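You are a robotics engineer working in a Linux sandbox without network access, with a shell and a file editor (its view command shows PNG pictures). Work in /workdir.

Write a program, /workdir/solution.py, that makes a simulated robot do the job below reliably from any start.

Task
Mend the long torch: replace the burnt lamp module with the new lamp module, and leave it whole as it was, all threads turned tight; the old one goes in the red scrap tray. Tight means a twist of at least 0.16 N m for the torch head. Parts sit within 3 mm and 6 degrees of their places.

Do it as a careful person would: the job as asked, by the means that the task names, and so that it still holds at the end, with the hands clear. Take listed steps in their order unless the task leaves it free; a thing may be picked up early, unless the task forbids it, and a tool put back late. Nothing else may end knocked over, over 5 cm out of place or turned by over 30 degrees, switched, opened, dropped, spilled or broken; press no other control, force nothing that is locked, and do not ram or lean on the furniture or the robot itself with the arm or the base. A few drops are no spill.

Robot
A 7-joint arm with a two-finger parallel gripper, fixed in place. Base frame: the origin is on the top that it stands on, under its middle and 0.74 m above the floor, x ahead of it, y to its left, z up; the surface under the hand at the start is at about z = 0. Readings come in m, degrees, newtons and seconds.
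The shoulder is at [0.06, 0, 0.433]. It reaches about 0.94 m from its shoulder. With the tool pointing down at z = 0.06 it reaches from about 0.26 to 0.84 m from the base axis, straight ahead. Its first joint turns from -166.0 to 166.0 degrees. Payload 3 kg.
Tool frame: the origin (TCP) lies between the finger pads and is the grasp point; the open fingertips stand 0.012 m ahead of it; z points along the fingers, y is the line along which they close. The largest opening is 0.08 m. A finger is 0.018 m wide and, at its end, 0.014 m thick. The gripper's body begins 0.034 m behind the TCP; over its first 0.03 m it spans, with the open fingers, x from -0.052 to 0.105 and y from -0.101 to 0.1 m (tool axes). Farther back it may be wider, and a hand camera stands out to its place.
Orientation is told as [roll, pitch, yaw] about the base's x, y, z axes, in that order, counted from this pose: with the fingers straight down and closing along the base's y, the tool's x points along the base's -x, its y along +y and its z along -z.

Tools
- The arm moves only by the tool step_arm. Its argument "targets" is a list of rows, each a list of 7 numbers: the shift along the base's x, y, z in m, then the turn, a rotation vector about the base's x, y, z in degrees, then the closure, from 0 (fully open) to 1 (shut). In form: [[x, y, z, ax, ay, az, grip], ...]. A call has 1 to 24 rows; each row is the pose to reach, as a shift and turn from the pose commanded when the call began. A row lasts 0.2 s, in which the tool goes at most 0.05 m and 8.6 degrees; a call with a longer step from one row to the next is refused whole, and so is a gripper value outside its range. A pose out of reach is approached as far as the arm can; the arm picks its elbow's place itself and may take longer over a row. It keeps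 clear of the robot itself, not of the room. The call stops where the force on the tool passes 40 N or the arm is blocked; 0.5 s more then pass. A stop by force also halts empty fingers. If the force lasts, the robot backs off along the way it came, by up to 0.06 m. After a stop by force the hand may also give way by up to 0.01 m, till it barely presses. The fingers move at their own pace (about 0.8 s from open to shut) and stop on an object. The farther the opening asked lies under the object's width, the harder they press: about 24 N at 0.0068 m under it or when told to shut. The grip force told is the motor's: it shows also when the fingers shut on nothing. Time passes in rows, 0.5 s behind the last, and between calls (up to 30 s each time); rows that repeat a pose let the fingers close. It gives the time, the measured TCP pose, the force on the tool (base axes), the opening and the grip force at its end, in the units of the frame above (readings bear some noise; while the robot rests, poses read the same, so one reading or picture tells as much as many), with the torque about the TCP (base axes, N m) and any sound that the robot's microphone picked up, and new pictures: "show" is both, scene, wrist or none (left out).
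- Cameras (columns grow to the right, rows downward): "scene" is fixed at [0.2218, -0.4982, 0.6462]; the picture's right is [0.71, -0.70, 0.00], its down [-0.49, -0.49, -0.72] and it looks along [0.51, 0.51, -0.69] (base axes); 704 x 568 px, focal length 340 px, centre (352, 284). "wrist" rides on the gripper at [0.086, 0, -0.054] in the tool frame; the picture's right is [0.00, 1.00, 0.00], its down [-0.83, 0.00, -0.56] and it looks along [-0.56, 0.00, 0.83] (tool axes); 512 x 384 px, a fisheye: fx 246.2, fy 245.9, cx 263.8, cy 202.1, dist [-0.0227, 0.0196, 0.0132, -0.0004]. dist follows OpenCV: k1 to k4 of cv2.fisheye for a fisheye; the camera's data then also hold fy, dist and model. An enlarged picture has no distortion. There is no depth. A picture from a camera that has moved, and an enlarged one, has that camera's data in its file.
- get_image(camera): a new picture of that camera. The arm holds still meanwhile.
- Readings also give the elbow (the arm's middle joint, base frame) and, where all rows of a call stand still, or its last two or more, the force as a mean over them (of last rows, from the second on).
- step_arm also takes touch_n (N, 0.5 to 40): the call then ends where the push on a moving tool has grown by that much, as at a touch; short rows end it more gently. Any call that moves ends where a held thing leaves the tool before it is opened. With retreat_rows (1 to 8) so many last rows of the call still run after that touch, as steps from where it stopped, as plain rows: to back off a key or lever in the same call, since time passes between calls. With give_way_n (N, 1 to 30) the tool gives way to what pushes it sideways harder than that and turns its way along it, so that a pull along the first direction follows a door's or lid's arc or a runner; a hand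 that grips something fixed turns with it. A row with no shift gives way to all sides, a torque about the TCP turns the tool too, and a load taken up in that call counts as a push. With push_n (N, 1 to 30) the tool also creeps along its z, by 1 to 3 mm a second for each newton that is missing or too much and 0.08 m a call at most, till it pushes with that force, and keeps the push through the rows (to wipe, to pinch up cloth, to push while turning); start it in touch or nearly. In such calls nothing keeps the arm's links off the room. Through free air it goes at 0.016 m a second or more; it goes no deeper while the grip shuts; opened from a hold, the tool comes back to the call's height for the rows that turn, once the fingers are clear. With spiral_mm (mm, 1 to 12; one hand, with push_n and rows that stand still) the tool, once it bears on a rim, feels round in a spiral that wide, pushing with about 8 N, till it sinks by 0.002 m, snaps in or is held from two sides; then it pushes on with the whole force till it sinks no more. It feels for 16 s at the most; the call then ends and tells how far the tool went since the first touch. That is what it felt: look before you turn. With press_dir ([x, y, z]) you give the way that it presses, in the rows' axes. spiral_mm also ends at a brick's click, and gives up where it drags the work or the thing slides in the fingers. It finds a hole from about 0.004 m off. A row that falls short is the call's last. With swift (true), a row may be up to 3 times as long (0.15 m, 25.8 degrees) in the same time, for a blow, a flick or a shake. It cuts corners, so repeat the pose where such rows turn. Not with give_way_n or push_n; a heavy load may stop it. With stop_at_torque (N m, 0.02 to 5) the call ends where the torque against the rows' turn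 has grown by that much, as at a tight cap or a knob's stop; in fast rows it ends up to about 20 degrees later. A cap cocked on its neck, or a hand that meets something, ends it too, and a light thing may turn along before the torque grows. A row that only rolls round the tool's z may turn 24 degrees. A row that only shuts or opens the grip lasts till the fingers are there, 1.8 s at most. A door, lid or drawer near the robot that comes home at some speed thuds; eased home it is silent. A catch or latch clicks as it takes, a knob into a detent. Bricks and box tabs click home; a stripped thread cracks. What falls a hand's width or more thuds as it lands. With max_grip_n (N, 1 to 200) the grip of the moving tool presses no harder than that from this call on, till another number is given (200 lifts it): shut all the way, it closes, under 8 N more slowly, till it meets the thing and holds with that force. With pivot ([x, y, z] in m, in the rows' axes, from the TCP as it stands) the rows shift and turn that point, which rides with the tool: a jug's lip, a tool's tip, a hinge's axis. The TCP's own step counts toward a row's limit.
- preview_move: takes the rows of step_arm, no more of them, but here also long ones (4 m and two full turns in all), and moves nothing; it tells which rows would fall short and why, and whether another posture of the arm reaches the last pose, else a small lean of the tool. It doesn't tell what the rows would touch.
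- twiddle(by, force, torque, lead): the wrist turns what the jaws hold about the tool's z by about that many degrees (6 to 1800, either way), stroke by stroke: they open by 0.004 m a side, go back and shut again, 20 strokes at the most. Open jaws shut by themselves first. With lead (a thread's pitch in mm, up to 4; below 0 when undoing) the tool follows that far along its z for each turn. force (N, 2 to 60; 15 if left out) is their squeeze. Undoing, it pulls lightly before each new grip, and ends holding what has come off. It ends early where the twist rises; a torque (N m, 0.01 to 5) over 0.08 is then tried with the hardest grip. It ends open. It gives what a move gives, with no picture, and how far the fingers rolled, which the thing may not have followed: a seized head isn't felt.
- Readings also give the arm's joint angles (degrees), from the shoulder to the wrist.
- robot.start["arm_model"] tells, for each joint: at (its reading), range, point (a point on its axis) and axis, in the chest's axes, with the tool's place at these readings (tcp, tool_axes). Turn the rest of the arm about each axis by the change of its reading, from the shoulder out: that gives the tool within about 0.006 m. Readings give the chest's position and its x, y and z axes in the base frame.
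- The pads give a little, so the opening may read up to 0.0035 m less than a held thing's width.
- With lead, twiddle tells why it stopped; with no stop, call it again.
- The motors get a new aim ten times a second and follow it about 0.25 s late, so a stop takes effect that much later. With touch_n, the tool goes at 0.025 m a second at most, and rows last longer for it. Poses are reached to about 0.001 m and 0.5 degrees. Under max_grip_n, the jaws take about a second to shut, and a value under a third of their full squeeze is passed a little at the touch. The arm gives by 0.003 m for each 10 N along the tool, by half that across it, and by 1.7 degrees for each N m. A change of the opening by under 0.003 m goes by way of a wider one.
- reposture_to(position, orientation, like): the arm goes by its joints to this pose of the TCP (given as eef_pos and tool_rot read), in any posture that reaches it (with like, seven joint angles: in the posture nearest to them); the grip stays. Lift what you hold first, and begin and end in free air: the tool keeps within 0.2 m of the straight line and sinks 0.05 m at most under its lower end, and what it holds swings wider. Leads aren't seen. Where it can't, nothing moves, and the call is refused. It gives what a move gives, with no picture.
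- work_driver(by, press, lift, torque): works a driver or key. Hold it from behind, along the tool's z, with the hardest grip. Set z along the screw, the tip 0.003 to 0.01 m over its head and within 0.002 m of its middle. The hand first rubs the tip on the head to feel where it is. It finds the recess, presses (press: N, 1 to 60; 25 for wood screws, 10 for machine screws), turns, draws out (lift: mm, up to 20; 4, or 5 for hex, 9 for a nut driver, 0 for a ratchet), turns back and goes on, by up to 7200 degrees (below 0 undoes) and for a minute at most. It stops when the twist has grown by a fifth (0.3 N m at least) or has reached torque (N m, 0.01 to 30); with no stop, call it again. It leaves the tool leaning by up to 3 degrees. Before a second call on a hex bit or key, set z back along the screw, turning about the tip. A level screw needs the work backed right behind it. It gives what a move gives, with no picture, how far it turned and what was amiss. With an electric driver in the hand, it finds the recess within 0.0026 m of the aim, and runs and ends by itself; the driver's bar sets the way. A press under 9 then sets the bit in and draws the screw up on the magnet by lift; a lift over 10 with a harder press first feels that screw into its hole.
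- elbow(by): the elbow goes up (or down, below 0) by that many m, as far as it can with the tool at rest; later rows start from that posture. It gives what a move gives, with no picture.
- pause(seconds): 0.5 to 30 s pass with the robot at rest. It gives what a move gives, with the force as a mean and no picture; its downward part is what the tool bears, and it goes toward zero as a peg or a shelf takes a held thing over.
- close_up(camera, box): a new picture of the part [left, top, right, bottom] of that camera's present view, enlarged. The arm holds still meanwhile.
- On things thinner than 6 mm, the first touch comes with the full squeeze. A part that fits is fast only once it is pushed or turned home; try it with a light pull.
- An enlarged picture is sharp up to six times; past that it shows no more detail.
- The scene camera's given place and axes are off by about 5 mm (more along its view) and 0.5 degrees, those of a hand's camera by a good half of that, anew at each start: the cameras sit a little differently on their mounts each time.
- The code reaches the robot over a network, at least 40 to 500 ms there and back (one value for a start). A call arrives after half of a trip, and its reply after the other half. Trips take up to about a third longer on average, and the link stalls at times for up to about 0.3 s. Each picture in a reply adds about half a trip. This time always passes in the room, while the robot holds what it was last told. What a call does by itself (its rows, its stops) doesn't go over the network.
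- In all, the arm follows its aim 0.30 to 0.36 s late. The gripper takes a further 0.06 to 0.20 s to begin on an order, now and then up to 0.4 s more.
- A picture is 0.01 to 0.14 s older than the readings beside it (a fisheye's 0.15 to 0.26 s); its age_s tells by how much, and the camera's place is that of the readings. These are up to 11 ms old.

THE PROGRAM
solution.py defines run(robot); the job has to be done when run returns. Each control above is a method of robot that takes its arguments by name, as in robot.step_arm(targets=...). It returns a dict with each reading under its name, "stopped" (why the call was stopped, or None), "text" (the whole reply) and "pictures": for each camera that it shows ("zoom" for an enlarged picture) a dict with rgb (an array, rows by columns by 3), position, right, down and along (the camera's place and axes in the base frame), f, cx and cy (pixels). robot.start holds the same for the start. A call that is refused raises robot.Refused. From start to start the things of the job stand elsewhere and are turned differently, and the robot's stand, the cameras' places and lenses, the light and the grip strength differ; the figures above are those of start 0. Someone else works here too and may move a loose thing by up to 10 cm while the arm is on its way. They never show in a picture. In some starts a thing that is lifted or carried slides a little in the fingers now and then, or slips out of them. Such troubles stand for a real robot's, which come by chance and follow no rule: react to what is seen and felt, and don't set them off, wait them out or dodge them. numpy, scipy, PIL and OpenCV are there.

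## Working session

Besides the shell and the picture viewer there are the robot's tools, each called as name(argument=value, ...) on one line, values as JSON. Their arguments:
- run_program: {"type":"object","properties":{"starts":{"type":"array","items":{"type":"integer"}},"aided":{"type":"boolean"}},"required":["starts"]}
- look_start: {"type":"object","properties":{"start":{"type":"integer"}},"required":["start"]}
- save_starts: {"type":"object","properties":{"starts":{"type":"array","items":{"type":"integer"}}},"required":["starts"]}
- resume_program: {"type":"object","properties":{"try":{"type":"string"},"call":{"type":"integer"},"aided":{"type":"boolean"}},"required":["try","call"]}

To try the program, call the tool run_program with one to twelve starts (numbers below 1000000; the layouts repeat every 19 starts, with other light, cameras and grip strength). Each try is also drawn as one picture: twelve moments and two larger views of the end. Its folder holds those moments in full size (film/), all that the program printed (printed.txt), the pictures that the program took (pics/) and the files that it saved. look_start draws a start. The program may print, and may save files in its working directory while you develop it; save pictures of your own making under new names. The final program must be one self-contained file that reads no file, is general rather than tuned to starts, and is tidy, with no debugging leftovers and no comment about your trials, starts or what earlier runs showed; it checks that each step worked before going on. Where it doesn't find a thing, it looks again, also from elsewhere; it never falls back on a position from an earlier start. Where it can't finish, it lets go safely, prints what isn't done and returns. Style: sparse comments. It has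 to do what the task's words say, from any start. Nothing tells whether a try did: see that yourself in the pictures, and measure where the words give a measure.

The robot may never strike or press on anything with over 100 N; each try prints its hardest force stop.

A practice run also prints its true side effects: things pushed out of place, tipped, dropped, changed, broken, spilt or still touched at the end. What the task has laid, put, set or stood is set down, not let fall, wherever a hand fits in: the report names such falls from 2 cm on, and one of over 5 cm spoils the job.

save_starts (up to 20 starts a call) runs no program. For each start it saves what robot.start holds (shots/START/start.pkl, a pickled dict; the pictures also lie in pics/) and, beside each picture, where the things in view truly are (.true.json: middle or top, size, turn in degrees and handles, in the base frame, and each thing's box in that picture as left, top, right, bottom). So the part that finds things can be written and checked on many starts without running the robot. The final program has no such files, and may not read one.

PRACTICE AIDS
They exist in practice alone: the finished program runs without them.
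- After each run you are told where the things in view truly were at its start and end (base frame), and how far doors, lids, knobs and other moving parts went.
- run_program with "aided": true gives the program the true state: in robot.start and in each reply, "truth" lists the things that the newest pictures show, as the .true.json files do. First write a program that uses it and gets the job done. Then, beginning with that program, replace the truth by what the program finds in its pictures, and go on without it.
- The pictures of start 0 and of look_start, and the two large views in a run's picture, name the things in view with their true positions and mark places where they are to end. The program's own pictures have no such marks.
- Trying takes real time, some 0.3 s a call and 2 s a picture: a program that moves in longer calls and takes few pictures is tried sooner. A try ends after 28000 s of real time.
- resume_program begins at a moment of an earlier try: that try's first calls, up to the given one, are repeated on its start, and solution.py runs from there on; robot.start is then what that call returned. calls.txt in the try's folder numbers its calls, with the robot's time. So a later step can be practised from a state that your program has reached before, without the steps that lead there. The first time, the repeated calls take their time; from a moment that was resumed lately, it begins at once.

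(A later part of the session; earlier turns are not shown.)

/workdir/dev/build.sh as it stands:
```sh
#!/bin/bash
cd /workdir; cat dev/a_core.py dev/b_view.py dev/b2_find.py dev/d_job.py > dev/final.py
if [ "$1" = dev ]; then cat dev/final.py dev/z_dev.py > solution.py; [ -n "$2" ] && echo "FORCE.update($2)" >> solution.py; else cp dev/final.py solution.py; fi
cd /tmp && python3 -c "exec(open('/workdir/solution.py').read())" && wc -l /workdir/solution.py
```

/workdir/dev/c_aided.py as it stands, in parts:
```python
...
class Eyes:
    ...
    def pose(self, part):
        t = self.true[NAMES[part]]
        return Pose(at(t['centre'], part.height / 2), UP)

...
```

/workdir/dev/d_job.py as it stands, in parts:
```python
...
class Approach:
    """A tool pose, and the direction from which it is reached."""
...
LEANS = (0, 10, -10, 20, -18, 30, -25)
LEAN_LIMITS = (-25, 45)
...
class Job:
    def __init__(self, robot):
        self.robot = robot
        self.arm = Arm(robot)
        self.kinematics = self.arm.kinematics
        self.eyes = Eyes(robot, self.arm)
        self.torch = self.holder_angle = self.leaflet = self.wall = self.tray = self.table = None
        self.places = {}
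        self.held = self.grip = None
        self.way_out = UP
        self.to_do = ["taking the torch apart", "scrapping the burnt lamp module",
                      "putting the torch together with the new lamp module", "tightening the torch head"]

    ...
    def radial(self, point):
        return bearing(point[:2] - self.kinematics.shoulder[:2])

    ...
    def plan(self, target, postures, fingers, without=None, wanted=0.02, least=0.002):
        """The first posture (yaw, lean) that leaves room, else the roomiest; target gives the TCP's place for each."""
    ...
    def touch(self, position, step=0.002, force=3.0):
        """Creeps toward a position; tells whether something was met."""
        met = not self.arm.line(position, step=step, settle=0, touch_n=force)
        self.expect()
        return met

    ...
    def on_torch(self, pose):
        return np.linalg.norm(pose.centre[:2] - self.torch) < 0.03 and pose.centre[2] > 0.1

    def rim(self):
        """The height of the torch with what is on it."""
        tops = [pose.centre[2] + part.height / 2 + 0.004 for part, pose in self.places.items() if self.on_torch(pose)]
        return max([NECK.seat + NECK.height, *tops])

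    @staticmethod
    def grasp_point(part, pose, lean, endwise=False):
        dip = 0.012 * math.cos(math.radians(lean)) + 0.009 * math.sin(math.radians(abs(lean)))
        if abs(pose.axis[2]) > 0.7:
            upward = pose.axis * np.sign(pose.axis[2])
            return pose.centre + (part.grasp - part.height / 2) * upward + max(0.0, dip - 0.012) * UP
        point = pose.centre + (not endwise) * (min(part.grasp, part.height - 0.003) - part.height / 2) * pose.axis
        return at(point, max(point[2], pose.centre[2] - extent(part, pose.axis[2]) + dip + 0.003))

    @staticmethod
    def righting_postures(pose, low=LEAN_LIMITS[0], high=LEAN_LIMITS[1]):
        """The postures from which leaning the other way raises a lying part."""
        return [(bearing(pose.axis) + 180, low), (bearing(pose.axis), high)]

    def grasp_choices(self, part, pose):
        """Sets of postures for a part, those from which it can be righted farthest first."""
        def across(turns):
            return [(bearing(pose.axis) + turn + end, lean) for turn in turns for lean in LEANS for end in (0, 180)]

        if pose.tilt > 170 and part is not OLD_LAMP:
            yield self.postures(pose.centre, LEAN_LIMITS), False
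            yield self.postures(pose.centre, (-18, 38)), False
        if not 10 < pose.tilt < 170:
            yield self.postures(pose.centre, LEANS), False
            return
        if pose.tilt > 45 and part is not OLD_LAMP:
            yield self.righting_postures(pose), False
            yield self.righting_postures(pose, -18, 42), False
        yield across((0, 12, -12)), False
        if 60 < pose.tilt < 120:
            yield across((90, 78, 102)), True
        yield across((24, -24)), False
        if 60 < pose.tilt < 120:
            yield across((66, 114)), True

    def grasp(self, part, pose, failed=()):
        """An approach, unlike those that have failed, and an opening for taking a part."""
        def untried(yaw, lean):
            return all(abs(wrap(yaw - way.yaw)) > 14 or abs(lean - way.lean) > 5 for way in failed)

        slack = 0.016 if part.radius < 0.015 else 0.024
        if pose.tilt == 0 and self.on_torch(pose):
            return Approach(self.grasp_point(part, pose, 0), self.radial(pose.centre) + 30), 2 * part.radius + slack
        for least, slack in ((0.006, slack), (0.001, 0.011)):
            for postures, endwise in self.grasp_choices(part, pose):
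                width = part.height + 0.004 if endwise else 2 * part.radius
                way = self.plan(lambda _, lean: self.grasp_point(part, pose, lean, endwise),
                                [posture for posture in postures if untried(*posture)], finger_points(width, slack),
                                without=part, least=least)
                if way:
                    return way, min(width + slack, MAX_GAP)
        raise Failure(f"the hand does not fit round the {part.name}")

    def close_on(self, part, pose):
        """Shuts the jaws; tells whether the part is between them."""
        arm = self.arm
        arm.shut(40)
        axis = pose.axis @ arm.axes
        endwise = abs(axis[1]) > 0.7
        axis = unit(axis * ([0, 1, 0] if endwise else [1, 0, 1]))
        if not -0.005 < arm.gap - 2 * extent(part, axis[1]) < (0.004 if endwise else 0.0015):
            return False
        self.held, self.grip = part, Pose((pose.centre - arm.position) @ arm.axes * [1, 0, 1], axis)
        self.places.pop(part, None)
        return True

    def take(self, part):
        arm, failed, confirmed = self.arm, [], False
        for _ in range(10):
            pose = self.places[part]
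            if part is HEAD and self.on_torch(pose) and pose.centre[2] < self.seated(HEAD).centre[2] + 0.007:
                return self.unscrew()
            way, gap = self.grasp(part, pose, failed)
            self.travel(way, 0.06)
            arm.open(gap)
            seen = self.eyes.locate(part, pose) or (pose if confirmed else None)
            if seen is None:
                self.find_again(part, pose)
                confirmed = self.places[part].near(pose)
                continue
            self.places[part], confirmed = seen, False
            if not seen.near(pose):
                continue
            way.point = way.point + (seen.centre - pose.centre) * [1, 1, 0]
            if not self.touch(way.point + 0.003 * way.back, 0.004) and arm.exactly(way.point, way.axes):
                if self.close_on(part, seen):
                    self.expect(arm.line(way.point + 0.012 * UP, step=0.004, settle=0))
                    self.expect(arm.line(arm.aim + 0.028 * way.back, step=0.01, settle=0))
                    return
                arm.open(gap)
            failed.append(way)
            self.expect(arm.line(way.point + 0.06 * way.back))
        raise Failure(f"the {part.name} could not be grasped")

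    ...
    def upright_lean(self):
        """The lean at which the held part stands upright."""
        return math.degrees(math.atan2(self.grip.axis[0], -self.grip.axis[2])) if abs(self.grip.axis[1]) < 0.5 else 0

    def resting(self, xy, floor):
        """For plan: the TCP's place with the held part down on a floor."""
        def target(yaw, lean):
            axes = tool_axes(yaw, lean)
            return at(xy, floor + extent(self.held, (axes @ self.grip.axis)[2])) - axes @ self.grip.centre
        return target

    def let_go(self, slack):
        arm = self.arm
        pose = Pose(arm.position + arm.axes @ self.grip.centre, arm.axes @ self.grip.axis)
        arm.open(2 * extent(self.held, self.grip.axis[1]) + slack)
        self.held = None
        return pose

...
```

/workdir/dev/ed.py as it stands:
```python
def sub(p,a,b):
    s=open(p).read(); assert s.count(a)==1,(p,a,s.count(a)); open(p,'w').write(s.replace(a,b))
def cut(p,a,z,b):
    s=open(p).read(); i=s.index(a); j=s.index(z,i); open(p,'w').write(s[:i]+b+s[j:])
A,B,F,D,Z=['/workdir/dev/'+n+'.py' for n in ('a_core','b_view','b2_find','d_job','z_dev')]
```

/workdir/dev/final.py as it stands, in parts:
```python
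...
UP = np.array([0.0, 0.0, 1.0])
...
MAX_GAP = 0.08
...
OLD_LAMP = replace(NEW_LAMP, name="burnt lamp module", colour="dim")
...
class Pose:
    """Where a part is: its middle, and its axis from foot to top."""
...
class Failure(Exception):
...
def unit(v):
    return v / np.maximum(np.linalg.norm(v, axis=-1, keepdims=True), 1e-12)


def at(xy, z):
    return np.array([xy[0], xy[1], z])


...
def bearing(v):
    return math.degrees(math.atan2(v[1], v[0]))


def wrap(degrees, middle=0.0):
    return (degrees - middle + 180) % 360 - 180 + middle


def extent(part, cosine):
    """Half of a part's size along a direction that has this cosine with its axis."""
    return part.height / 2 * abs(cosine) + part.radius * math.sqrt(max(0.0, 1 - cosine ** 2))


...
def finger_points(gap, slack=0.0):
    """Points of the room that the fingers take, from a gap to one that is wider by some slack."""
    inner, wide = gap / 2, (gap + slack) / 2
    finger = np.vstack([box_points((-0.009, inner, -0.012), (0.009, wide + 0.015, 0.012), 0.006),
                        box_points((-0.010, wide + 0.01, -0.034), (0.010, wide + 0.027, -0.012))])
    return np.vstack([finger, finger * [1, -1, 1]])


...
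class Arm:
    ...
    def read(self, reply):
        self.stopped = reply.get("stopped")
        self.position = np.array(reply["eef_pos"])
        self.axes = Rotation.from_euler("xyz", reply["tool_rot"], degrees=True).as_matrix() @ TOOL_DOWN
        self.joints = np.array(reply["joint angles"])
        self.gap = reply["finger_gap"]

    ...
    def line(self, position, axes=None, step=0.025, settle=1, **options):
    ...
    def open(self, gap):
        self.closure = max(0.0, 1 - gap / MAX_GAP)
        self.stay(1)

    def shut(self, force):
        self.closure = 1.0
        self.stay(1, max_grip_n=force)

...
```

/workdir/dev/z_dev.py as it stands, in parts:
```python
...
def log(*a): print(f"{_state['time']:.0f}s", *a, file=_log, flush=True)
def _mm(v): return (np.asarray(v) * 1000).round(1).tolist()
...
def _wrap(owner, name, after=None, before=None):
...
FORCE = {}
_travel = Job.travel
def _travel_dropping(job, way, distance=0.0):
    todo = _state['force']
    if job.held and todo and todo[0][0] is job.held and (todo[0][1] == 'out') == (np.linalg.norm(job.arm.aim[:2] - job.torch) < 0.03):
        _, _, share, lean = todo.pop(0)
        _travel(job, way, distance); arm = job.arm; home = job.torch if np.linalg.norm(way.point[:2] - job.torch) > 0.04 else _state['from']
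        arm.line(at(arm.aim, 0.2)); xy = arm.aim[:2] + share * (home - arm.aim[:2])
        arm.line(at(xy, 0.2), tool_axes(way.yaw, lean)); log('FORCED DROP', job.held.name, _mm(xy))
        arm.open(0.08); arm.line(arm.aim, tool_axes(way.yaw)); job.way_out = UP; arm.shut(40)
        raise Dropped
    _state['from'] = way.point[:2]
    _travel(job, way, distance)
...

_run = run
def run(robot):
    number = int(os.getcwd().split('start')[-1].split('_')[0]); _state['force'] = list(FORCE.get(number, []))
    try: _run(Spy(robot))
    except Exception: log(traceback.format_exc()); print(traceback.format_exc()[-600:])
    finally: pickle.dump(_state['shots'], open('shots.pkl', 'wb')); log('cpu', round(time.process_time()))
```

```bash
cd /workdir; python3 - <<'E'
exec(open('/workdir/dev/ed.py').read())
cut(D,'    @staticmethod\n    def grasp_point(','    def take(self','''    @staticmethod
    def grasp_point(part, pose, lean, slant=0.0):
        dip = 0.012 * math.cos(math.radians(lean)) + 0.009 * math.sin(math.radians(abs(lean)))
        if abs(pose.axis[2]) > 0.7:
            upward = pose.axis * np.sign(pose.axis[2])
            return pose.centre + (part.grasp - part.height / 2) * upward + max(0.0, dip - 0.012) * UP
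        point = pose.centre + (slant == 0) * (min(part.grasp, part.height - 0.003) - part.height / 2) * pose.axis
        return at(point, max(point[2], pose.centre[2] - extent(part, pose.axis[2]) + dip + 0.003))

    @staticmethod
    def righting_postures(pose, low=LEAN_LIMITS[0], high=LEAN_LIMITS[1]):
        """The postures from which leaning the other way raises a lying part."""
        return [(bearing(pose.axis) + 180, low), (bearing(pose.axis), high)]

    def grasp_choices(self, part, pose):
        """Sets of postures, each with the cosine between jaws and part; those that right it farthest first."""
        def across(turns):
            return [(bearing(pose.axis) + turn + end, lean) for turn in turns for lean in LEANS for end in (0, 180)]

        if pose.tilt > 170 and part is not OLD_LAMP:
            yield self.postures(pose.centre, LEAN_LIMITS), 0
            yield self.postures(pose.centre, (-18, 38)), 0
        if not 10 < pose.tilt < 170:
            yield self.postures(pose.centre, LEANS), 0
            return
        if pose.tilt > 45 and part is not OLD_LAMP:
            yield self.righting_postures(pose), 0
            yield self.righting_postures(pose, -18, 42), 0
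        yield across((0, 12, -12)), 0
        if 60 < pose.tilt < 120:
            yield across((90, 78, 102)), 1
        yield across((24, -24)), 0

    def grasp(self, part, pose, failed=()):
        """An approach, unlike those that have failed, and an opening for taking a part; askew as a last resort."""
        def untried(yaw, lean):
            return all(abs(wrap(yaw - way.yaw)) > 14 or abs(lean - way.lean) > 5 for way in failed)

        slack = 0.016 if part.radius < 0.015 else 0.024
        if pose.tilt == 0 and self.on_torch(pose):
            return Approach(self.grasp_point(part, pose, 0), self.radial(pose.centre) + 30), 2 * part.radius + slack
        square, askew = list(self.grasp_choices(part, pose)), [(self.postures(pose.centre, LEANS), 0.7)]
        for least, slack, choices in ((0.006, slack, square), (0.001, 0.011, square), (0.001, 0.005, askew)):
            for postures, slant in choices:
                width = 2 * extent(part, slant) + 0.004 * slant
                way = self.plan(lambda _, lean: self.grasp_point(part, pose, lean, slant),
                                [posture for posture in postures if untried(*posture)], finger_points(width, slack),
                                without=part, least=least)
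                if way:
                    return way, min(width + slack, MAX_GAP)
        raise Failure(f"the hand does not fit round the {part.name}")

    def close_on(self, part, pose):
        """Shuts the jaws; tells whether the part is between them. One that is askew counts as held by its ends."""
        arm = self.arm
        arm.shut(40)
        axis, width = pose.axis @ arm.axes, 2 * part.radius
        narrowest = width if abs(axis[1]) < 0.45 else min(width, part.height)
        if not narrowest - 0.005 < arm.gap < max(width, 2 * extent(part, axis[1])) + 0.0015:
            return False
        axis = unit(axis * ([1, 0, 1] if abs(axis[1]) < 0.45 and arm.gap < width + 0.0015 else [0, 1, 0]))
        self.held, self.grip = part, Pose((pose.centre - arm.position) @ arm.axes * [1, 0, 1], axis)
        self.places.pop(part, None)
        return True

''')
sub(D,'arm.open(2 * extent(self.held, self.grip.axis[1]) + slack)','arm.open(max(arm.gap, 2 * extent(self.held, self.grip.axis[1])) + slack)')
E
cd runs; (python3 ../dev/t_wl.py 1 020_start127 020_start126 020_start129 > /tmp/mo1.txt 2>&1 &); python3 ../dev/t_wl.py 2 020_start124 020_start121 020_start2001 > /tmp/mo2.txt 2>&1; sleep 45; cat /tmp/mo1.txt /tmp/mo2.txt | grep -v "Counter({'ok': 9})"
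```

```text
127 new lamp module leaflet [345.2, 437.3, 12.8] t90 d-9 torch 0.118 leaflet 0.015 angle -10 4s
126 new lamp module holder [321.8, -298.9, 12.8] t90 d-150 torch 0.054 leaflet 0.074 angle -62 4s
126 reflector holder [326.4, -285.2, 18.7] t90 d41 torch 0.056 leaflet 0.074 angle -51 6s
126 torch head leaflet [477.7, -74.1, 24.3] t90 d87 torch 0.295 leaflet 0.028 angle 0 7s
126 new lamp module holder [216.7, -251.0, 12.8] t90 d-110 torch 0.063 leaflet 0.169 angle -22 5s
129 new lamp module leaflet [416.3, 503.6, 12.8] t90 d-115 torch 0.319 leaflet 0.018 angle 64 3s
129 new lamp module tray [781.5, 352.1, 12.8] t90 d-176 torch 0.169 leaflet 0.068 angle 0 4s
129 reflector holder [639.6, 321.1, 18.7] t90 d-177 torch 0.051 leaflet 0.096 angle -1 5s
129 new lamp module leaflet [818.3, 408.1, 12.8] t90 d-80 torch 0.23 leaflet 0.019 angle -80 8s
('holder', 'new lamp module') Counter({'ok': 7, 'none': 2})
('holder', 'reflector') Counter({'ok': 7, 'none': 2})
('leaflet', 'new lamp module') Counter({'ok': 6, 'none': 3})
('leaflet', 'torch head') Counter({'ok': 8, 'none': 1})
('tray', 'new lamp module') Counter({'ok': 8, 'none': 1})
121 new lamp module leaflet [561.6, 45.2, 12.8] t90 d13 torch 0.11 leaflet 0.019 angle 51 4s
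121 reflector holder [530.5, 1.1, 18.7] t90 d64 torch 0.056 leaflet 0.069 angle -70 6s
001 new lamp module leaflet [426.3, 458.9, 12.8] t90 d168 torch 0.139 leaflet 0.016 angle -11 4s
001 new lamp module leaflet [200.5, 545.5, 12.8] t90 d-73 torch 0.325 leaflet 0.018 angle -73 4s
('holder', 'reflector') Counter({'ok': 8, 'none': 1})
('leaflet', 'new lamp module') Counter({'ok': 6, 'none': 3})
```

```bash
cd /workdir; python3 - <<'E'
exec(open('/workdir/dev/ed.py').read())
sub(Z,'''        _, _, share, lean = todo.pop(0)
''','''        _, kind, share, lean = todo.pop(0)
        if lean >= 50:
            arm = job.arm; xy = way.point[:2] if kind == 'out' else _state['from']
            w = job.plan(job.resting(xy, 0.002), job.postures(xy, [lean]), finger_points(arm.gap, 0.02))
            if w:
                _travel(job, w, 0.05); job.touch(w.point - 0.01 * UP); log('FORCED TIP', job.held.name, _mm(xy))
                arm.open(arm.gap + 0.02); arm.line(arm.aim + 0.06 * w.back); arm.shut(40)
                raise Dropped
            log('NO TIP'); return _travel(job, way, distance)
''')
sub(Z,'''_run = run
''','''ASKEW = {}
_grasp = Job.grasp
def _grasp_askew(job, part, pose, failed=()):
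    todo = _state['askew']
    if 60 < pose.tilt < 120 and part in todo and not failed:
        turn, lean = todo[part]; width = 2 * extent(part, 0.7) + 0.0028
        way = job.plan(lambda _, lean: job.grasp_point(part, pose, lean, 0.7), [(bearing(pose.axis) + s * turn + e, l) for l in (lean, 0) for s in (1, -1) for e in (0, 180)], finger_points(width, 0.005), without=part, least=0.001)
        if way: log('ASKEW', part.name, turn, way.lean); return way, min(MAX_GAP, width + 0.005)
    return _grasp(job, part, pose, failed)
Job.grasp = _grasp_askew
_wrap(Job, 'close_on', lambda r, j, part, pose: 60 < pose.tilt < 120 and _state['askew'].pop(part, None) and log('  grip', j.grip and j.grip.axis.round(2)))

_run = run
''')
sub(Z,"_state['force'] = list(FORCE.get(number, []))","_state['force'] = list(FORCE.get(number, [])); _state['askew'] = dict(ASKEW.get(number, {}))")
E
dev/build.sh dev "{127:[(OLD_LAMP,'out',0.2,10),(NEW_LAMP,'in',0.2,10),(HEAD,'in',0.0,0)],133:[(HEAD,'out',0,55),(REFLECTOR,'out',0,62),(NEW_LAMP,'in',0,58)],134:[(HEAD,'out',0,55),(REFLECTOR,'out',0,62),(NEW_LAMP,'in',0,58)],136:[(HEAD,'out',0,55),(REFLECTOR,'out',0,62),(NEW_LAMP,'in',0,58)]}); ASKEW.update({133:{HEAD:(45,0),REFLECTOR:(45,20),NEW_LAMP:(45,-18)},134:{HEAD:(35,20),REFLECTOR:(60,0),NEW_LAMP:(35,0)},136:{HEAD:(60,-18),REFLECTOR:(35,-18),NEW_LAMP:(60,20)}}"
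```

```text
1628 /workdir/solution.py
```

run_program(starts=[133,134,136,127], aided=true)

```text
start 133: the program ran to its end; ended at 597 s after 322 calls; force stops 0; side effects: none; picture: runs/021_start133/film.png
truly, at the start (base frame, m): lamp module middle [0.461, 0.285, 0.012], turned 2.0 degrees; reflector middle [0.284, 0.32, 0.146], turned 0.0 degrees; torch head middle [0.284, 0.32, 0.14], turned 0.0 degrees; burnt lamp module middle [0.284, 0.32, 0.128], turned 0.0 degrees; scrap tray top [0.478, 0.396, 0.004], turned 51.0 degrees; long torch body middle [0.284, 0.32, 0.066], turned 0.0 degrees; red scrap tray middle [0.478, 0.396, 0.011], turned 51.0 degrees; leaflet middle [0.16, 0.483, 0.133], turned 6.0 degrees
truly, at the end (base frame, m): lamp module middle [0.284, 0.32, 0.128], turned 30.0 degrees; reflector middle [0.284, 0.321, 0.146], turned 12.0 degrees; torch head middle [0.284, 0.32, 0.14], turned 174.0 degrees; burnt lamp module middle [0.477, 0.393, 0.016], turned 26.0 degrees; scrap tray top [0.478, 0.396, 0.004], turned 51.0 degrees; long torch body middle [0.284, 0.32, 0.066], turned -4.0 degrees; leaflet middle [0.16, 0.483, 0.133], turned 6.0 degrees; red scrap tray middle [0.478, 0.396, 0.011], turned 51.0 degrees
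The torch is mended.

start 134: the program ran to its end; ended at 449 s after 180 calls; force stops 0; side effects: none; picture: runs/021_start134/film.png
truly, at the start (base frame, m): lamp module middle [0.669, 0.269, 0.012], turned -159.0 degrees; reflector middle [0.384, 0.27, 0.146], turned 0.0 degrees; torch head middle [0.384, 0.27, 0.14], turned 0.0 degrees; burnt lamp module middle [0.384, 0.27, 0.128], turned 0.0 degrees; scrap tray top [0.544, 0.282, 0.004], turned 116.0 degrees; long torch body middle [0.384, 0.27, 0.066], turned 0.0 degrees
truly, at the end (base frame, m): lamp module middle [0.669, 0.269, 0.012], turned -159.0 degrees; reflector middle [0.384, 0.27, 0.146], turned 4.0 degrees; torch head middle [0.384, 0.084, 0.025], turned -40.0 degrees; burnt lamp module middle [0.384, 0.27, 0.128], turned 4.0 degrees; scrap tray top [0.544, 0.282, 0.004], turned 116.0 degrees; long torch body middle [0.384, 0.27, 0.066], turned 4.0 degrees; red scrap tray middle [0.544, 0.282, 0.011], turned 116.0 degrees
Stopped, because there is no free place for the torch head. Not done: taking the torch apart; scrapping the burnt lamp module; putting the torch together with the new lamp module; tightening the torch head.

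start 136: the program ran to its end; ended at 711 s after 358 calls; force stops 0; side effects: none; picture: runs/021_start136/film.png
truly, at the start (base frame, m): lamp module middle [0.651, 0.362, 0.012], turned -55.0 degrees; reflector middle [0.384, 0.32, 0.146], turned 0.0 degrees; torch head middle [0.384, 0.32, 0.14], turned 0.0 degrees; scrap tray top [0.398, 0.214, 0.004], turned -145.0 degrees; long torch body middle [0.384, 0.32, 0.066], turned 0.0 degrees; leaflet middle [0.5, 0.514, 0.133], turned -1.0 degrees; red scrap tray middle [0.398, 0.214, 0.011], turned -145.0 degrees
truly, at the end (base frame, m): lamp module middle [0.385, 0.32, 0.128], turned -31.0 degrees; reflector middle [0.385, 0.32, 0.146], turned 92.0 degrees; torch head middle [0.384, 0.32, 0.14], turned 108.0 degrees; burnt lamp module middle [0.396, 0.215, 0.016], turned 21.0 degrees; scrap tray top [0.398, 0.214, 0.004], turned -145.0 degrees; long torch body middle [0.384, 0.32, 0.066], turned -2.0 degrees; leaflet middle [0.5, 0.514, 0.133], turned -1.0 degrees; red scrap tray middle [0.398, 0.214, 0.011], turned -145.0 degrees
The torch is mended.

start 127: the program ran to its end; ended at 827 s after 387 calls; force stops 0; side effects: torch burnt was dropped, not set down; picture: runs/021_start127/film.png
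truly, at the start (base frame, m): lamp module middle [0.369, 0.403, 0.012], turned -80.0 degrees; reflector middle [0.334, 0.32, 0.146], turned 0.0 degrees; torch head middle [0.334, 0.32, 0.14], turned 0.0 degrees; burnt lamp module middle [0.334, 0.32, 0.128], turned 0.0 degrees; scrap tray top [0.411, 0.18, 0.004], turned -74.0 degrees; long torch body middle [0.334, 0.32, 0.066], turned 0.0 degrees; red scrap tray middle [0.411, 0.18, 0.011], turned -74.0 degrees
truly, at the end (base frame, m): lamp module middle [0.334, 0.32, 0.128], turned -106.0 degrees; reflector middle [0.333, 0.319, 0.146], turned 0.0 degrees; torch head middle [0.334, 0.32, 0.14], turned 79.0 degrees; burnt lamp module middle [0.412, 0.179, 0.016], turned -21.0 degrees; scrap tray top [0.412, 0.18, 0.004], turned -74.0 degrees; long torch body middle [0.334, 0.32, 0.066], turned -4.0 degrees; leaflet middle [0.426, 0.543, 0.133], turned 2.0 degrees; red scrap tray middle [0.412, 0.18, 0.011], turned -74.0 degrees
The torch is mended.
```

```bash
cd /workdir/runs; for s in 134 133 136; do echo == $s; grep -v "^[0-9]*s     \|bezel\|twist\|load\|stop: stopped in row [0-9]*: the force on the tool changed\|close torch head True 0.04[678]\|tray #\|guesses" 021_start$s/log.txt | cut -c1-160 | tail -n +9 | head -64; done
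```

```text
== 134
159s FORCED TIP torch head [383.9, 159.6]
167s SEARCH torch head [446.9, 150.1, 73.9]
212s   inspected True [402.8, 157.4, 24.3] tilt 90 dir -6 true [0.403, 0.157, 0.025] tilt 90 yaw -96.0
212s FOUND torch head [402.8, 157.4, 24.3] tilt 90 dir -6 true [0.403, 0.157, 0.025] tilt 90 yaw -96.0
212s ASKEW torch head 35 20
223s   nearby #22 torch head [403.0, 157.5, 24.3] tilt 90 dir -6 q 0.58 true [0.403, 0.157, 0.025] tilt 90 yaw -96.0
231s   grip [-0.  1. -0.]
253s   touched [-0.1, 0.4, 0.4]
254s set down False [384.2, 160.0] lean 0
281s   touched [0.5, 0.2, 0.0]
282s set down False [464.2, 131.4] lean 0
304s   touched [-0.4, -0.5, 20.2]
305s set down False [313.5, 185.7] lean 0
320s   touched [-0.2, -0.0, 20.2]
322s set down False [245.6, 350.0] lean 0
335s   touched [-0.4, -0.0, 0.2]
337s set down False [384.2, 85.0] lean 0
355s   touched [-0.3, 0.0, 20.0]
357s set down False [384.2, 160.0] lean 0
382s   touched [0.2, 0.3, 0.2]
384s set down False [464.2, 131.4] lean 0
404s   touched [0.4, -0.1, 0.2]
406s set down False [313.5, 185.7] lean 0
421s   touched [-0.2, 0.2, 20.2]
423s set down False [245.6, 350.0] lean 0
436s   touched [-0.7, -0.0, 0.2]
438s set down False [384.2, 85.0] lean 0
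449s cpu 84
== 133
146s FORCED TIP torch head [284.3, 209.9]
154s SEARCH torch head [347.6, 202.7, 74.7]
195s   inspected True [305.8, 204.1, 24.3] tilt 90 dir -5 true [0.306, 0.204, 0.024] tilt 90 yaw -95.0
195s FOUND torch head [305.8, 204.1, 24.3] tilt 90 dir -5 true [0.306, 0.204, 0.024] tilt 90 yaw -95.0
195s ASKEW torch head 45 0
200s   nearby #22 torch head [305.6, 203.9, 24.3] tilt 90 dir -5 q 0.63 true [0.306, 0.204, 0.024] tilt 90 yaw -95.0
208s close torch head True 0.0718
208s   grip [ 0. -1.  0.]
224s   touched [-0.1, 0.3, 11.8]
228s   nearby #24 torch head [297.1, 204.3, 27.5] tilt 0 dir 0 q 0.10 true [0.303, 0.212, 0.024] tilt 90 yaw -154.0
251s   inspected True [303.5, 211.9, 24.3] tilt 90 dir -64 true [0.303, 0.212, 0.024] tilt 90 yaw -154.0
251s set down True [303.3, 211.6] lean 0
251s grasp torch head turn 75 lean -25 slanted False gap 0.073
257s   nearby #29 torch head [303.0, 212.2, 24.3] tilt 90 dir -64 q 0.55 true [0.303, 0.212, 0.024] tilt 90 yaw -154.0
270s   held #30 torch head moved [-0.3, -0.0, 1.0] [303.1, 212.3, 63.3] tilt 90 dir -64 q 0.72 true [0.304, 0.211, 0.064] tilt 90 yaw -154.0
291s   held #32 torch head moved [1.6, 0.0, 3.3] [345.0, 142.2, 103.3] tilt 11 dir -122 q 0.73 true [0.347, 0.145, 0.105] tilt 20 yaw 133.0
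297s   touched [0.1, -0.2, 12.3]
300s   nearby #33 torch head [353.5, 155.1, 27.5] tilt 0 dir 0 q 0.74 true [0.354, 0.156, 0.028] tilt 0 yaw 132.0
300s set down True [347.5, 146.1] lean 45
300s grasp reflector turn 30 lean 0.0 slanted False gap 0.061
307s   nearby #34 reflector [284.2, 320.0, 146.0] tilt 0 dir 0 q 0.55 true [0.284, 0.32, 0.146] tilt 0 yaw 3.0
317s close reflector True 0.0371
321s   held #35 reflector moved [-1.2, -0.0, 0.9] [284.9, 321.7, 184.0] tilt 0 dir 175 q 0.58 true [0.285, 0.321, 0.185] tilt 0 yaw 3.0
321s NO TIP
331s   held #37 reflector moved [0.2, 0.0, -0.3] [150.0, 295.6, 84.2] tilt 0 dir -127 q 0.60 true [0.15, 0.296, 0.085] tilt 0 yaw 151.0
337s   touched [0.3, -0.1, 11.4]
341s   nearby #38 reflector [151.8, 297.3, 14.0] tilt 0 dir 0 q 0.58 true [0.152, 0.297, 0.014] tilt 0 yaw 151.0
341s set down True [151.3, 296.5] lean 0
341s grasp burnt lamp module turn 30 lean 0.0 slanted False gap 0.042
349s   nearby #39 burnt lamp module [284.1, 320.0, 127.4] tilt 0 dir 0 q 0.56 true [0.284, 0.32, 0.128] tilt 0 yaw 3.0
360s close burnt lamp module True 0.0249
366s   held #41 burnt lamp module moved [0.1, -0.0, 0.2] [476.6, 392.2, 104.9] tilt 0 dir -90 q 0.55 true [0.477, 0.392, 0.106] tilt 0 yaw 26.0
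373s   touched [0.6, 0.1, 11.9]
377s   nearby #42 burnt lamp module [477.6, 393.0, 15.4] tilt 0 dir 0 q 0.69 true [0.477, 0.393, 0.016] tilt 0 yaw 26.0
377s set down True [477.0, 392.7] lean 0
377s grasp new lamp module turn 30 lean 0 slanted False gap 0.042
382s   nearby #43 new lamp module [461.3, 284.8, 11.4] tilt 0 dir 0 q 0.76 true [0.461, 0.285, 0.012] tilt 0 yaw 2.0
392s close new lamp module True 0.0249
395s NO TIP
401s   nearby #44 neck [284.2, 320.0, 118.8] tilt 0 dir 0 q 0.69 true [0.284, 0.32, 0.066] tilt 0 yaw 3.0
401s   held #45 new lamp module moved [-0.1, 0.0, 0.2] [284.1, 320.4, 185.6] tilt 0 dir -35 q 0.51 true [0.284, 0.32, 0.187] tilt 0 yaw 37.0
405s   held #46 new lamp module moved [0.2, -0.0, -0.2] [284.3, 319.7, 138.3] tilt 0 dir -35 q 0.54 true [0.284, 0.319, 0.139] tilt 0 yaw 37.0
408s   touched [-0.5, 0.0, 3.7]
412s   nearby #47 new lamp module [284.9, 320.2, 127.4] tilt 0 dir 0 q 0.66 true [0.285, 0.32, 0.128] tilt 0 yaw 37.0
412s put on neck True
412s grasp reflector turn 160 lean 0 slanted False gap 0.061
434s   nearby #48 reflector [151.8, 297.1, 14.0] tilt 0 dir 0 q 0.57 true [0.152, 0.297, 0.014] tilt 0 yaw 151.0
444s close reflector True 0.0372
454s   nearby #49 new lamp module [284.8, 320.2, 127.4] tilt 0 dir 0 q 0.69 true [0.285, 0.32, 0.128] tilt 0 yaw 37.0
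454s   held #50 reflector moved [-0.9, -0.0, 0.7] [284.1, 321.1, 205.8] tilt 0 dir -170 q 0.63 true [0.284, 0.32, 0.207] tilt 0 yaw 19.0
457s   held #51 reflector moved [-0.1, -0.0, 0.2] [285.0, 320.6, 160.0] tilt 0 dir -170 q 0.56 true [0.285, 0.32, 0.161] tilt 0 yaw 19.0
460s   touched [-0.1, 0.0, 3.4]
464s   nearby #52 reflector [285.2, 319.7, 146.0] tilt 0 dir 0 q 0.50 true [0.285, 0.32, 0.146] tilt 0 yaw 19.0
464s put on new lamp module True
464s grasp torch head turn 30 lean 0 slanted False gap 0.073
470s   nearby #53 torch head [353.8, 155.4, 27.5] tilt 0 dir 0 q 0.75 true [0.354, 0.156, 0.028] tilt 0 yaw 132.0
489s   nearby #54 reflector [285.2, 319.9, 146.0] tilt 0 dir 0 q 0.50 true [0.285, 0.32, 0.146] tilt 0 yaw 19.0
489s   held #55 torch head moved [-0.8, -0.0, 0.9] [283.8, 320.5, 240.6] tilt 0 dir -144 q 0.77 true [0.284, 0.32, 0.242] tilt 0 yaw 174.0
495s   held #56 torch head moved [0.1, -0.0, -0.0] [285.0, 320.3, 194.6] tilt 0 dir -144 q 0.75 true [0.285, 0.32, 0.196] tilt 0 yaw 174.0
503s   touched [-0.6, -0.3, 8.0]
565s    stop: stopped in row 24: the torque grew by the amount asked; the commanded pose is now the meas [0.1, -1.3, -0.2]
594s put on reflector True
597s cpu 67
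== 136
149s   touched [-0.5, -0.7, 6.8]
149s FORCED TIP torch head [249.2, 319.7]
157s SEARCH torch head [245.2, 326.6, 100.4]
201s   inspected True [240.4, 327.3, 24.3] tilt 90 dir 136 true [0.24, 0.328, 0.025] tilt 90 yaw 45.0
201s FOUND torch head [240.4, 327.3, 24.3] tilt 90 dir 136 true [0.24, 0.328, 0.025] tilt 90 yaw 45.0
201s ASKEW torch head 60 0
207s   nearby #22 torch head [240.6, 327.4, 24.3] tilt 90 dir 135 q 0.63 true [0.24, 0.328, 0.025] tilt 90 yaw 45.0
215s close torch head True 0.0706
215s   grip [ 0.  1. -0.]
258s   touched [0.3, 0.6, 11.9]
261s   nearby #24 torch head [530.2, 299.1, 27.5] tilt 0 dir 0 q 0.17 true [0.516, 0.296, 0.025] tilt 90 yaw -153.0
284s   inspected True [516.5, 295.9, 24.3] tilt 90 dir -63 true [0.516, 0.296, 0.025] tilt 90 yaw -153.0
284s set down True [517.1, 296.4] lean 0
284s grasp torch head turn 84 lean -25 slanted False gap 0.073
290s   nearby #29 torch head [515.8, 297.2, 24.3] tilt 90 dir -63 q 0.67 true [0.516, 0.296, 0.025] tilt 90 yaw -153.0
302s   held #30 torch head moved [0.3, 0.0, 0.1] [515.9, 296.2, 63.1] tilt 90 dir -63 q 0.74 true [0.517, 0.295, 0.063] tilt 90 yaw -153.0
312s   held #32 torch head moved [-0.5, 0.0, 0.5] [249.4, 318.6, 103.5] tilt 20 dir -76 q 0.69 true [0.25, 0.318, 0.106] tilt 20 yaw -175.0
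319s   touched [-0.2, 0.2, 10.1]
322s   nearby #33 torch head [246.6, 330.0, 27.5] tilt 0 dir 0 q 0.70 true [0.247, 0.33, 0.028] tilt 0 yaw -176.0
322s set down True [249.1, 319.9] lean 45
322s grasp reflector turn 30 lean 0.0 slanted False gap 0.061
330s   nearby #34 reflector [383.6, 319.9, 146.0] tilt 0 dir 0 q 0.57 true [0.383, 0.32, 0.146] tilt 0 yaw 4.0
341s close reflector True 0.0369
345s   held #35 reflector moved [-0.8, -0.0, 0.9] [383.5, 319.5, 184.5] tilt 0 dir -105 q 0.64 true [0.383, 0.318, 0.185] tilt 0 yaw 3.0
345s NO TIP
352s   held #37 reflector moved [0.1, 0.0, -0.1] [516.8, 296.2, 83.3] tilt 0 dir -179 q 0.66 true [0.517, 0.296, 0.084] tilt 0 yaw 46.0
359s   touched [0.2, 0.5, 11.2]
362s   nearby #38 reflector [517.1, 295.9, 14.0] tilt 0 dir 0 q 0.54 true [0.517, 0.296, 0.014] tilt 0 yaw 46.0
362s set down True [517.1, 296.4] lean 0
362s grasp burnt lamp module turn 30 lean 0.0 slanted False gap 0.042
369s   nearby #39 burnt lamp module [383.6, 319.5, 127.4] tilt 0 dir 0 q 0.53 true [0.384, 0.32, 0.128] tilt 0 yaw 4.0
380s close burnt lamp module True 0.0244
386s   held #41 burnt lamp module moved [-0.2, 0.0, 0.4] [395.2, 215.2, 105.5] tilt 0 dir 119 q 0.46 true [0.395, 0.215, 0.107] tilt 0 yaw 21.0
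394s   touched [-0.2, 0.2, 11.5]
397s   nearby #42 burnt lamp module [396.0, 214.9, 15.4] tilt 0 dir 0 q 0.68 true [0.396, 0.215, 0.016] tilt 0 yaw 21.0
397s set down True [396.1, 214.9] lean 0
397s grasp new lamp module turn 35 lean 0 slanted False gap 0.042
405s   nearby #43 new lamp module [651.2, 362.6, 11.4] tilt 0 dir 0 q 0.76 true [0.651, 0.362, 0.012] tilt 0 yaw -55.0
415s close new lamp module True 0.0247
418s NO TIP
425s   nearby #44 neck [384.0, 320.0, 118.8] tilt 0 dir 0 q 0.64 true [0.384, 0.32, 0.066] tilt 0 yaw 4.0
425s   held #45 new lamp module moved [-0.1, 0.0, 0.2] [384.4, 320.4, 185.3] tilt 0 dir 180 q 0.56 true [0.384, 0.32, 0.186] tilt 0 yaw -32.0
432s   held #46 new lamp module moved [-0.4, -0.0, 0.3] [383.7, 320.7, 139.2] tilt 0 dir 180 q 0.55 true [0.384, 0.32, 0.141] tilt 0 yaw -32.0
435s   touched [0.3, -0.1, 3.9]
440s   nearby #47 new lamp module [383.7, 320.6, 127.4] tilt 0 dir 0 q 0.67 true [0.384, 0.32, 0.128] tilt 0 yaw -32.0
440s put on neck True
440s grasp reflector turn 10 lean 0 slanted False gap 0.061
445s   nearby #48 reflector [517.3, 295.7, 14.0] tilt 0 dir 0 q 0.59 true [0.517, 0.296, 0.014] tilt 0 yaw 46.0
456s close reflector True 0.0374
464s   nearby #49 new lamp module [383.7, 320.5, 127.4] tilt 0 dir 0 q 0.67 true [0.384, 0.32, 0.128] tilt 0 yaw -32.0
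464s   held #50 reflector moved [-0.6, -0.0, 1.0] [384.0, 320.7, 206.0] tilt 0 dir 180 q 0.65 true [0.384, 0.32, 0.207] tilt 0 yaw 93.0
471s   held #51 reflector moved [0.0, -0.0, 0.1] [384.1, 321.1, 158.8] tilt 0 dir 180 q 0.64 true [0.384, 0.32, 0.16] tilt 0 yaw 93.0
473s   touched [0.8, -0.4, 7.1]
496s   nearby #52 reflector [384.3, 319.9, 146.0] tilt 0 dir 0 q 0.56 true [0.384, 0.32, 0.146] tilt 0 yaw 93.0
496s put on new lamp module True
496s grasp torch head turn 60 lean 0 slanted False gap 0.073
502s   nearby #53 torch head [253.9, 322.3, 27.5] tilt 0 dir 0 q 0.04 true [0.231, 0.255, 0.028] tilt 0 yaw -175.0
518s   WRONG COLOUR torch head
518s   WRONG COLOUR torch head
518s   WRONG COLOUR torch head
518s   WRONG COLOUR torch head
518s   WRONG COLOUR torch head
518s   inspected False None true [0.231, 0.255, 0.028] tilt 0 yaw -175.0
518s SEARCH torch head [246.6, 330.0, 27.5]
```

```bash
cd /workdir; python3 - <<'E'
exec(open('/workdir/dev/ed.py').read())
sub(D,'''        """The lean at which the held part stands upright."""
        return math.degrees(math.atan2(self.grip.axis[0], -self.grip.axis[2])) if abs(self.grip.axis[1]) < 0.5 else 0
''','''        """The lean at which the held part stands upright or, if held by its ends, lies as it did."""
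        x, _, z = self.grip.axis if abs(self.grip.axis[1]) < 0.5 else self.taken_up
        return math.degrees(math.atan2(x, -z))
''')
sub(D,'''        self.places.pop(part, None)
        return True

    def take(''','''        self.taken_up = UP @ arm.axes
        self.places.pop(part, None)
        return True

    def take(''')
sub(D,'self.held = self.grip = None\n','self.held = self.grip = self.taken_up = None\n')
sub(Z,"job.postures(xy, [lean]), finger_points(arm.gap, 0.02))\n            if w:","job.postures(xy, [lean]), finger_points(arm.gap, 0.02))\n            w = w or job.plan(job.resting(xy, 0.015), job.postures(xy, [lean]), finger_points(arm.gap, 0.02))\n            if w:")
sub(Z,"job.touch(w.point - 0.01 * UP); log('FORCED TIP'","job.touch(w.point); log('FORCED TIP'")
E
dev/build.sh dev "{137:[(REFLECTOR,'out',0,62),(NEW_LAMP,'in',0,58)],134:[(HEAD,'out',0,55),(REFLECTOR,'out',0,62),(NEW_LAMP,'in',0,58)],138:[(OLD_LAMP,'out',0.7,10),(NEW_LAMP,'in',0.9,0),(REFLECTOR,'in',0.8,0)],139:[(HEAD,'out',0.2,0),(NEW_LAMP,'in',0.7,10),(REFLECTOR,'in',0.5,0)],140:[(REFLECTOR,'out',0.3,0),(NEW_LAMP,'in',0.6,-10),(HEAD,'in',0.7,0)],141:[(OLD_LAMP,'out',0.6,0),(NEW_LAMP,'in',0.4,20),(HEAD,'in',0.9,10)],142:[(HEAD,'out',0.6,10),(OLD_LAMP,'out',0.9,0),(NEW_LAMP,'in',0.05,0)],143:[(REFLECTOR,'out',0.95,0),(NEW_LAMP,'in',0.8,15),(REFLECTOR,'in',0.05,10)]}); ASKEW.update({137:{REFLECTOR:(45,20),NEW_LAMP:(45,-18)},134:{HEAD:(35,20),REFLECTOR:(60,0),NEW_LAMP:(35,0)}}"
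```

```text
1631 /workdir/solution.py
```

run_program(starts=[134,137,138,139,140,141,142,143], aided=true)

```text
start 134: the program ran to its end; ended at 1143 s after 526 calls; force stops 0; side effects: none; picture: runs/022_start134/film.png
truly, at the start (base frame, m): lamp module middle [0.669, 0.269, 0.012], turned -159.0 degrees; reflector middle [0.384, 0.27, 0.146], turned 0.0 degrees; torch head middle [0.384, 0.27, 0.14], turned 0.0 degrees; burnt lamp module middle [0.384, 0.27, 0.128], turned 0.0 degrees; scrap tray top [0.544, 0.282, 0.004], turned 116.0 degrees; long torch body middle [0.384, 0.27, 0.066], turned 0.0 degrees
truly, at the end (base frame, m): lamp module middle [0.384, 0.27, 0.128], turned 64.0 degrees; reflector middle [0.384, 0.27, 0.146], turned 154.0 degrees; torch head middle [0.384, 0.27, 0.14], turned -122.0 degrees; burnt lamp module middle [0.545, 0.282, 0.016], turned -11.0 degrees; scrap tray top [0.544, 0.282, 0.004], turned 116.0 degrees; long torch body middle [0.384, 0.27, 0.066], turned -4.0 degrees; leaflet middle [0.45, 0.505, 0.133], turned -5.0 degrees; red scrap tray middle [0.544, 0.282, 0.011], turned 116.0 degrees
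The torch is mended.

start 137: the program ran to its end; ended at 1064 s after 503 calls; force stops 0; side effects: none; picture: runs/022_start137/film.png
truly, at the start (base frame, m): lamp module middle [0.546, -0.133, 0.012], turned -171.0 degrees; reflector middle [0.356, -0.045, 0.146], turned -45.0 degrees; torch head middle [0.356, -0.045, 0.14], turned -45.0 degrees; burnt lamp module middle [0.356, -0.045, 0.128], turned -45.0 degrees; scrap tray top [0.359, -0.21, 0.004], turned 63.0 degrees; leaflet middle [0.445, 0.139, 0.133], turned -40.0 degrees; long torch body middle [0.356, -0.045, 0.066], turned -45.0 degrees
truly, at the end (base frame, m): lamp module middle [0.356, -0.045, 0.128], turned 24.0 degrees; reflector middle [0.355, -0.045, 0.146], turned 122.0 degrees; torch head middle [0.356, -0.045, 0.14], turned -76.0 degrees; burnt lamp module middle [0.358, -0.211, 0.016], turned -68.0 degrees; scrap tray top [0.359, -0.21, 0.004], turned 63.0 degrees; long torch body middle [0.356, -0.045, 0.066], turned -49.0 degrees; leaflet middle [0.445, 0.139, 0.133], turned -40.0 degrees; red scrap tray middle [0.359, -0.21, 0.011], turned 63.0 degrees
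The torch is mended.

start 138: the program ran to its end; ended at 940 s after 509 calls; force stops 0; side effects: none; picture: runs/022_start138/film.png
truly, at the start (base frame, m): lamp module middle [0.106, 0.335, 0.012], turned 78.0 degrees; reflector middle [0.045, 0.427, 0.146], turned 45.0 degrees; torch head middle [0.045, 0.427, 0.14], turned 45.0 degrees; burnt lamp module middle [0.045, 0.427, 0.128], turned 45.0 degrees; scrap tray top [0.194, 0.513, 0.004], turned -68.0 degrees; long torch body middle [0.045, 0.427, 0.066], turned 45.0 degrees; leaflet middle [-0.069, 0.664, 0.133], turned 42.0 degrees; red scrap tray middle [0.194, 0.513, 0.011], turned -68.0 degrees
truly, at the end (base frame, m): lamp module middle [0.045, 0.427, 0.128], turned -37.0 degrees; reflector middle [0.044, 0.427, 0.146], turned 49.0 degrees; torch head middle [0.045, 0.427, 0.14], turned -136.0 degrees; burnt lamp module middle [0.207, 0.52, 0.016], turned 164.0 degrees; scrap tray top [0.206, 0.519, 0.004], turned -70.0 degrees; long torch body middle [0.045, 0.427, 0.066], turned 41.0 degrees; leaflet middle [-0.069, 0.664, 0.133], turned 42.0 degrees; red scrap tray middle [0.206, 0.519, 0.011], turned -70.0 degrees
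The torch is mended.

start 139: the program ran to its end; ended at 941 s after 487 calls; force stops 0; side effects: none; picture: runs/022_start139/film.png
truly, at the start (base frame, m): lamp module middle [0.446, 0.248, 0.012], turned -48.0 degrees; reflector middle [0.434, 0.32, 0.146], turned 0.0 degrees; torch head middle [0.434, 0.32, 0.14], turned 0.0 degrees; burnt lamp module middle [0.434, 0.32, 0.128], turned 0.0 degrees; scrap tray top [0.712, 0.351, 0.004], turned 23.0 degrees; long torch body middle [0.434, 0.32, 0.066], turned 0.0 degrees; leaflet middle [0.427, 0.565, 0.133], turned -1.0 degrees; red scrap tray middle [0.712, 0.351, 0.011], turned 23.0 degrees
truly, at the end (base frame, m): lamp module middle [0.434, 0.32, 0.128], turned -147.0 degrees; reflector middle [0.435, 0.32, 0.146], turned 99.0 degrees; torch head middle [0.434, 0.32, 0.14], turned 132.0 degrees; burnt lamp module middle [0.711, 0.353, 0.016], turned 16.0 degrees; scrap tray top [0.712, 0.351, 0.004], turned 23.0 degrees; long torch body middle [0.434, 0.32, 0.066], turned -3.0 degrees; leaflet middle [0.427, 0.565, 0.133], turned -1.0 degrees; red scrap tray middle [0.712, 0.351, 0.011], turned 23.0 degrees
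The torch is mended.

start 140: the program ran to its end; ended at 1303 s after 637 calls; force stops 0; side effects: none; picture: runs/022_start140/film.png
truly, at the start (base frame, m): lamp module middle [0.615, -0.15, 0.012], turned 52.0 degrees; reflector middle [0.498, -0.045, 0.146], turned -45.0 degrees; torch head middle [0.498, -0.045, 0.14], turned -45.0 degrees; burnt lamp module middle [0.498, -0.045, 0.128], turned -45.0 degrees; scrap tray top [0.488, -0.234, 0.004], turned -37.0 degrees; red scrap tray middle [0.488, -0.234, 0.011], turned -37.0 degrees; long torch body middle [0.498, -0.045, 0.066], turned -45.0 degrees
truly, at the end (base frame, m): lamp module middle [0.367, 0.186, 0.013], turned 176.0 degrees; reflector middle [0.411, 0.058, 0.014], turned -131.0 degrees; torch head middle [0.402, -0.101, 0.028], turned -83.0 degrees; burnt lamp module middle [0.486, -0.233, 0.016], turned -44.0 degrees; scrap tray top [0.488, -0.235, 0.004], turned -37.0 degrees; long torch body middle [0.498, -0.045, 0.066], turned -45.0 degrees; yellow collar bit middle [0.255, 0.346, 0.033], turned -45.0 degrees; purple collar bit middle [0.237, 0.364, 0.033], turned -45.0 degrees; ten millimetre socket middle [0.198, 0.304, 0.014], turned -45.0 degrees; red collar bit middle [0.218, 0.383, 0.033], turned -45.0 degrees; leaflet middle [0.681, 0.09, 0.133], turned -37.0 degrees; short bit rail middle [0.134, 0.276, 0.011], turned -45.0 degrees; fourteen millimetre socket middle [0.17, 0.332, 0.014], turned -45.0 degrees; pink collar bit middle [0.2, 0.401, 0.033], turned -45.0 degrees; blue collar bit middle [0.182, 0.419, 0.033], turned -45.0 degrees; eight millimetre socket middle [0.138, 0.364, 0.014], turned -45.0 degrees
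Stopped, because the new lamp module could not be brought to its place. Not done: putting the torch together with the new lamp module; tightening the torch head.

start 141: the program ran to its end; ended at 255 s after 141 calls; force stops 0; side effects: torch burnt was dropped, not set down; picture: runs/022_start141/film.png
truly, at the start (base frame, m): lamp module middle [0.073, -0.284, 0.012], turned -173.0 degrees; reflector middle [0.22, -0.284, 0.146], turned -90.0 degrees; torch head middle [0.22, -0.284, 0.14], turned -90.0 degrees; burnt lamp module middle [0.22, -0.284, 0.128], turned -90.0 degrees; scrap tray top [0.244, -0.411, 0.004], turned -111.0 degrees; leaflet middle [0.466, -0.243, 0.133], turned -93.0 degrees; long torch body middle [0.22, -0.284, 0.066], turned -90.0 degrees; red scrap tray middle [0.244, -0.411, 0.011], turned -111.0 degrees
truly, at the end (base frame, m): lamp module middle [0.073, -0.284, 0.012], turned -173.0 degrees; reflector middle [0.085, -0.444, 0.014], turned -112.0 degrees; torch head middle [0.315, -0.229, 0.028], turned -97.0 degrees; burnt lamp module middle [0.267, -0.347, 0.013], turned -140.0 degrees; scrap tray top [0.244, -0.414, 0.004], turned -110.0 degrees; long torch body middle [0.22, -0.284, 0.066], turned -86.0 degrees; leaflet middle [0.466, -0.243, 0.133], turned -93.0 degrees; red scrap tray middle [0.244, -0.414, 0.011], turned -110.0 degrees
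Stopped, because the hand does not fit round the burnt lamp module. Not done: scrapping the burnt lamp module; putting the torch together with the new lamp module; tightening the torch head.

start 142: the program ran to its end; ended at 996 s after 507 calls; force stops 0; side effects: torch burnt was dropped, not set down; picture: runs/022_start142/film.png
truly, at the start (base frame, m): lamp module middle [0.456, 0.301, 0.012], turned 18.0 degrees; reflector middle [0.384, 0.22, 0.146], turned 0.0 degrees; torch head middle [0.384, 0.22, 0.14], turned 0.0 degrees; burnt lamp module middle [0.384, 0.22, 0.128], turned 0.0 degrees; scrap tray top [0.53, 0.142, 0.004], turned 147.0 degrees; long torch body middle [0.384, 0.22, 0.066], turned 0.0 degrees; red scrap tray middle [0.53, 0.142, 0.011], turned 147.0 degrees; leaflet middle [0.35, 0.461, 0.133], turned 1.0 degrees
truly, at the end (base frame, m): lamp module middle [0.384, 0.219, 0.128], turned -140.0 degrees; reflector middle [0.384, 0.219, 0.146], turned 133.0 degrees; torch head middle [0.384, 0.22, 0.14], turned 56.0 degrees; burnt lamp module middle [0.549, 0.099, 0.017], turned -117.0 degrees; scrap tray top [0.531, 0.141, 0.004], turned 147.0 degrees; long torch body middle [0.384, 0.22, 0.066], turned -3.0 degrees; leaflet middle [0.35, 0.461, 0.133], turned 1.0 degrees; red scrap tray middle [0.531, 0.141, 0.011], turned 147.0 degrees
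The torch is mended.

start 143: the program ran to its end; ended at 817 s after 407 calls; force stops 0; side effects: none; picture: runs/022_start143/film.png
truly, at the start (base frame, m): lamp module middle [0.282, 0.387, 0.012], turned 12.0 degrees; reflector middle [0.234, 0.32, 0.146], turned 0.0 degrees; torch head middle [0.234, 0.32, 0.14], turned 0.0 degrees; burnt lamp module middle [0.234, 0.32, 0.128], turned 0.0 degrees; scrap tray top [0.466, 0.298, 0.004], turned -154.0 degrees; long torch body middle [0.234, 0.32, 0.066], turned 0.0 degrees; leaflet middle [0.275, 0.561, 0.133], turned -4.0 degrees; red scrap tray middle [0.466, 0.298, 0.011], turned -154.0 degrees
truly, at the end (base frame, m): lamp module middle [0.233, 0.448, 0.013], turned 13.0 degrees; reflector middle [0.1, 0.317, 0.014], turned 24.0 degrees; torch head middle [0.302, 0.202, 0.028], turned -48.0 degrees; burnt lamp module middle [0.466, 0.297, 0.016], turned 7.0 degrees; scrap tray top [0.466, 0.298, 0.004], turned -154.0 degrees; leaflet middle [0.275, 0.561, 0.133], turned -4.0 degrees; long torch body middle [0.234, 0.32, 0.066], turned 3.0 degrees; red scrap tray middle [0.466, 0.298, 0.011], turned -154.0 degrees
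Stopped, because the hand does not fit round the new lamp module. Not done: putting the torch together with the new lamp module; tightening the torch head.
```

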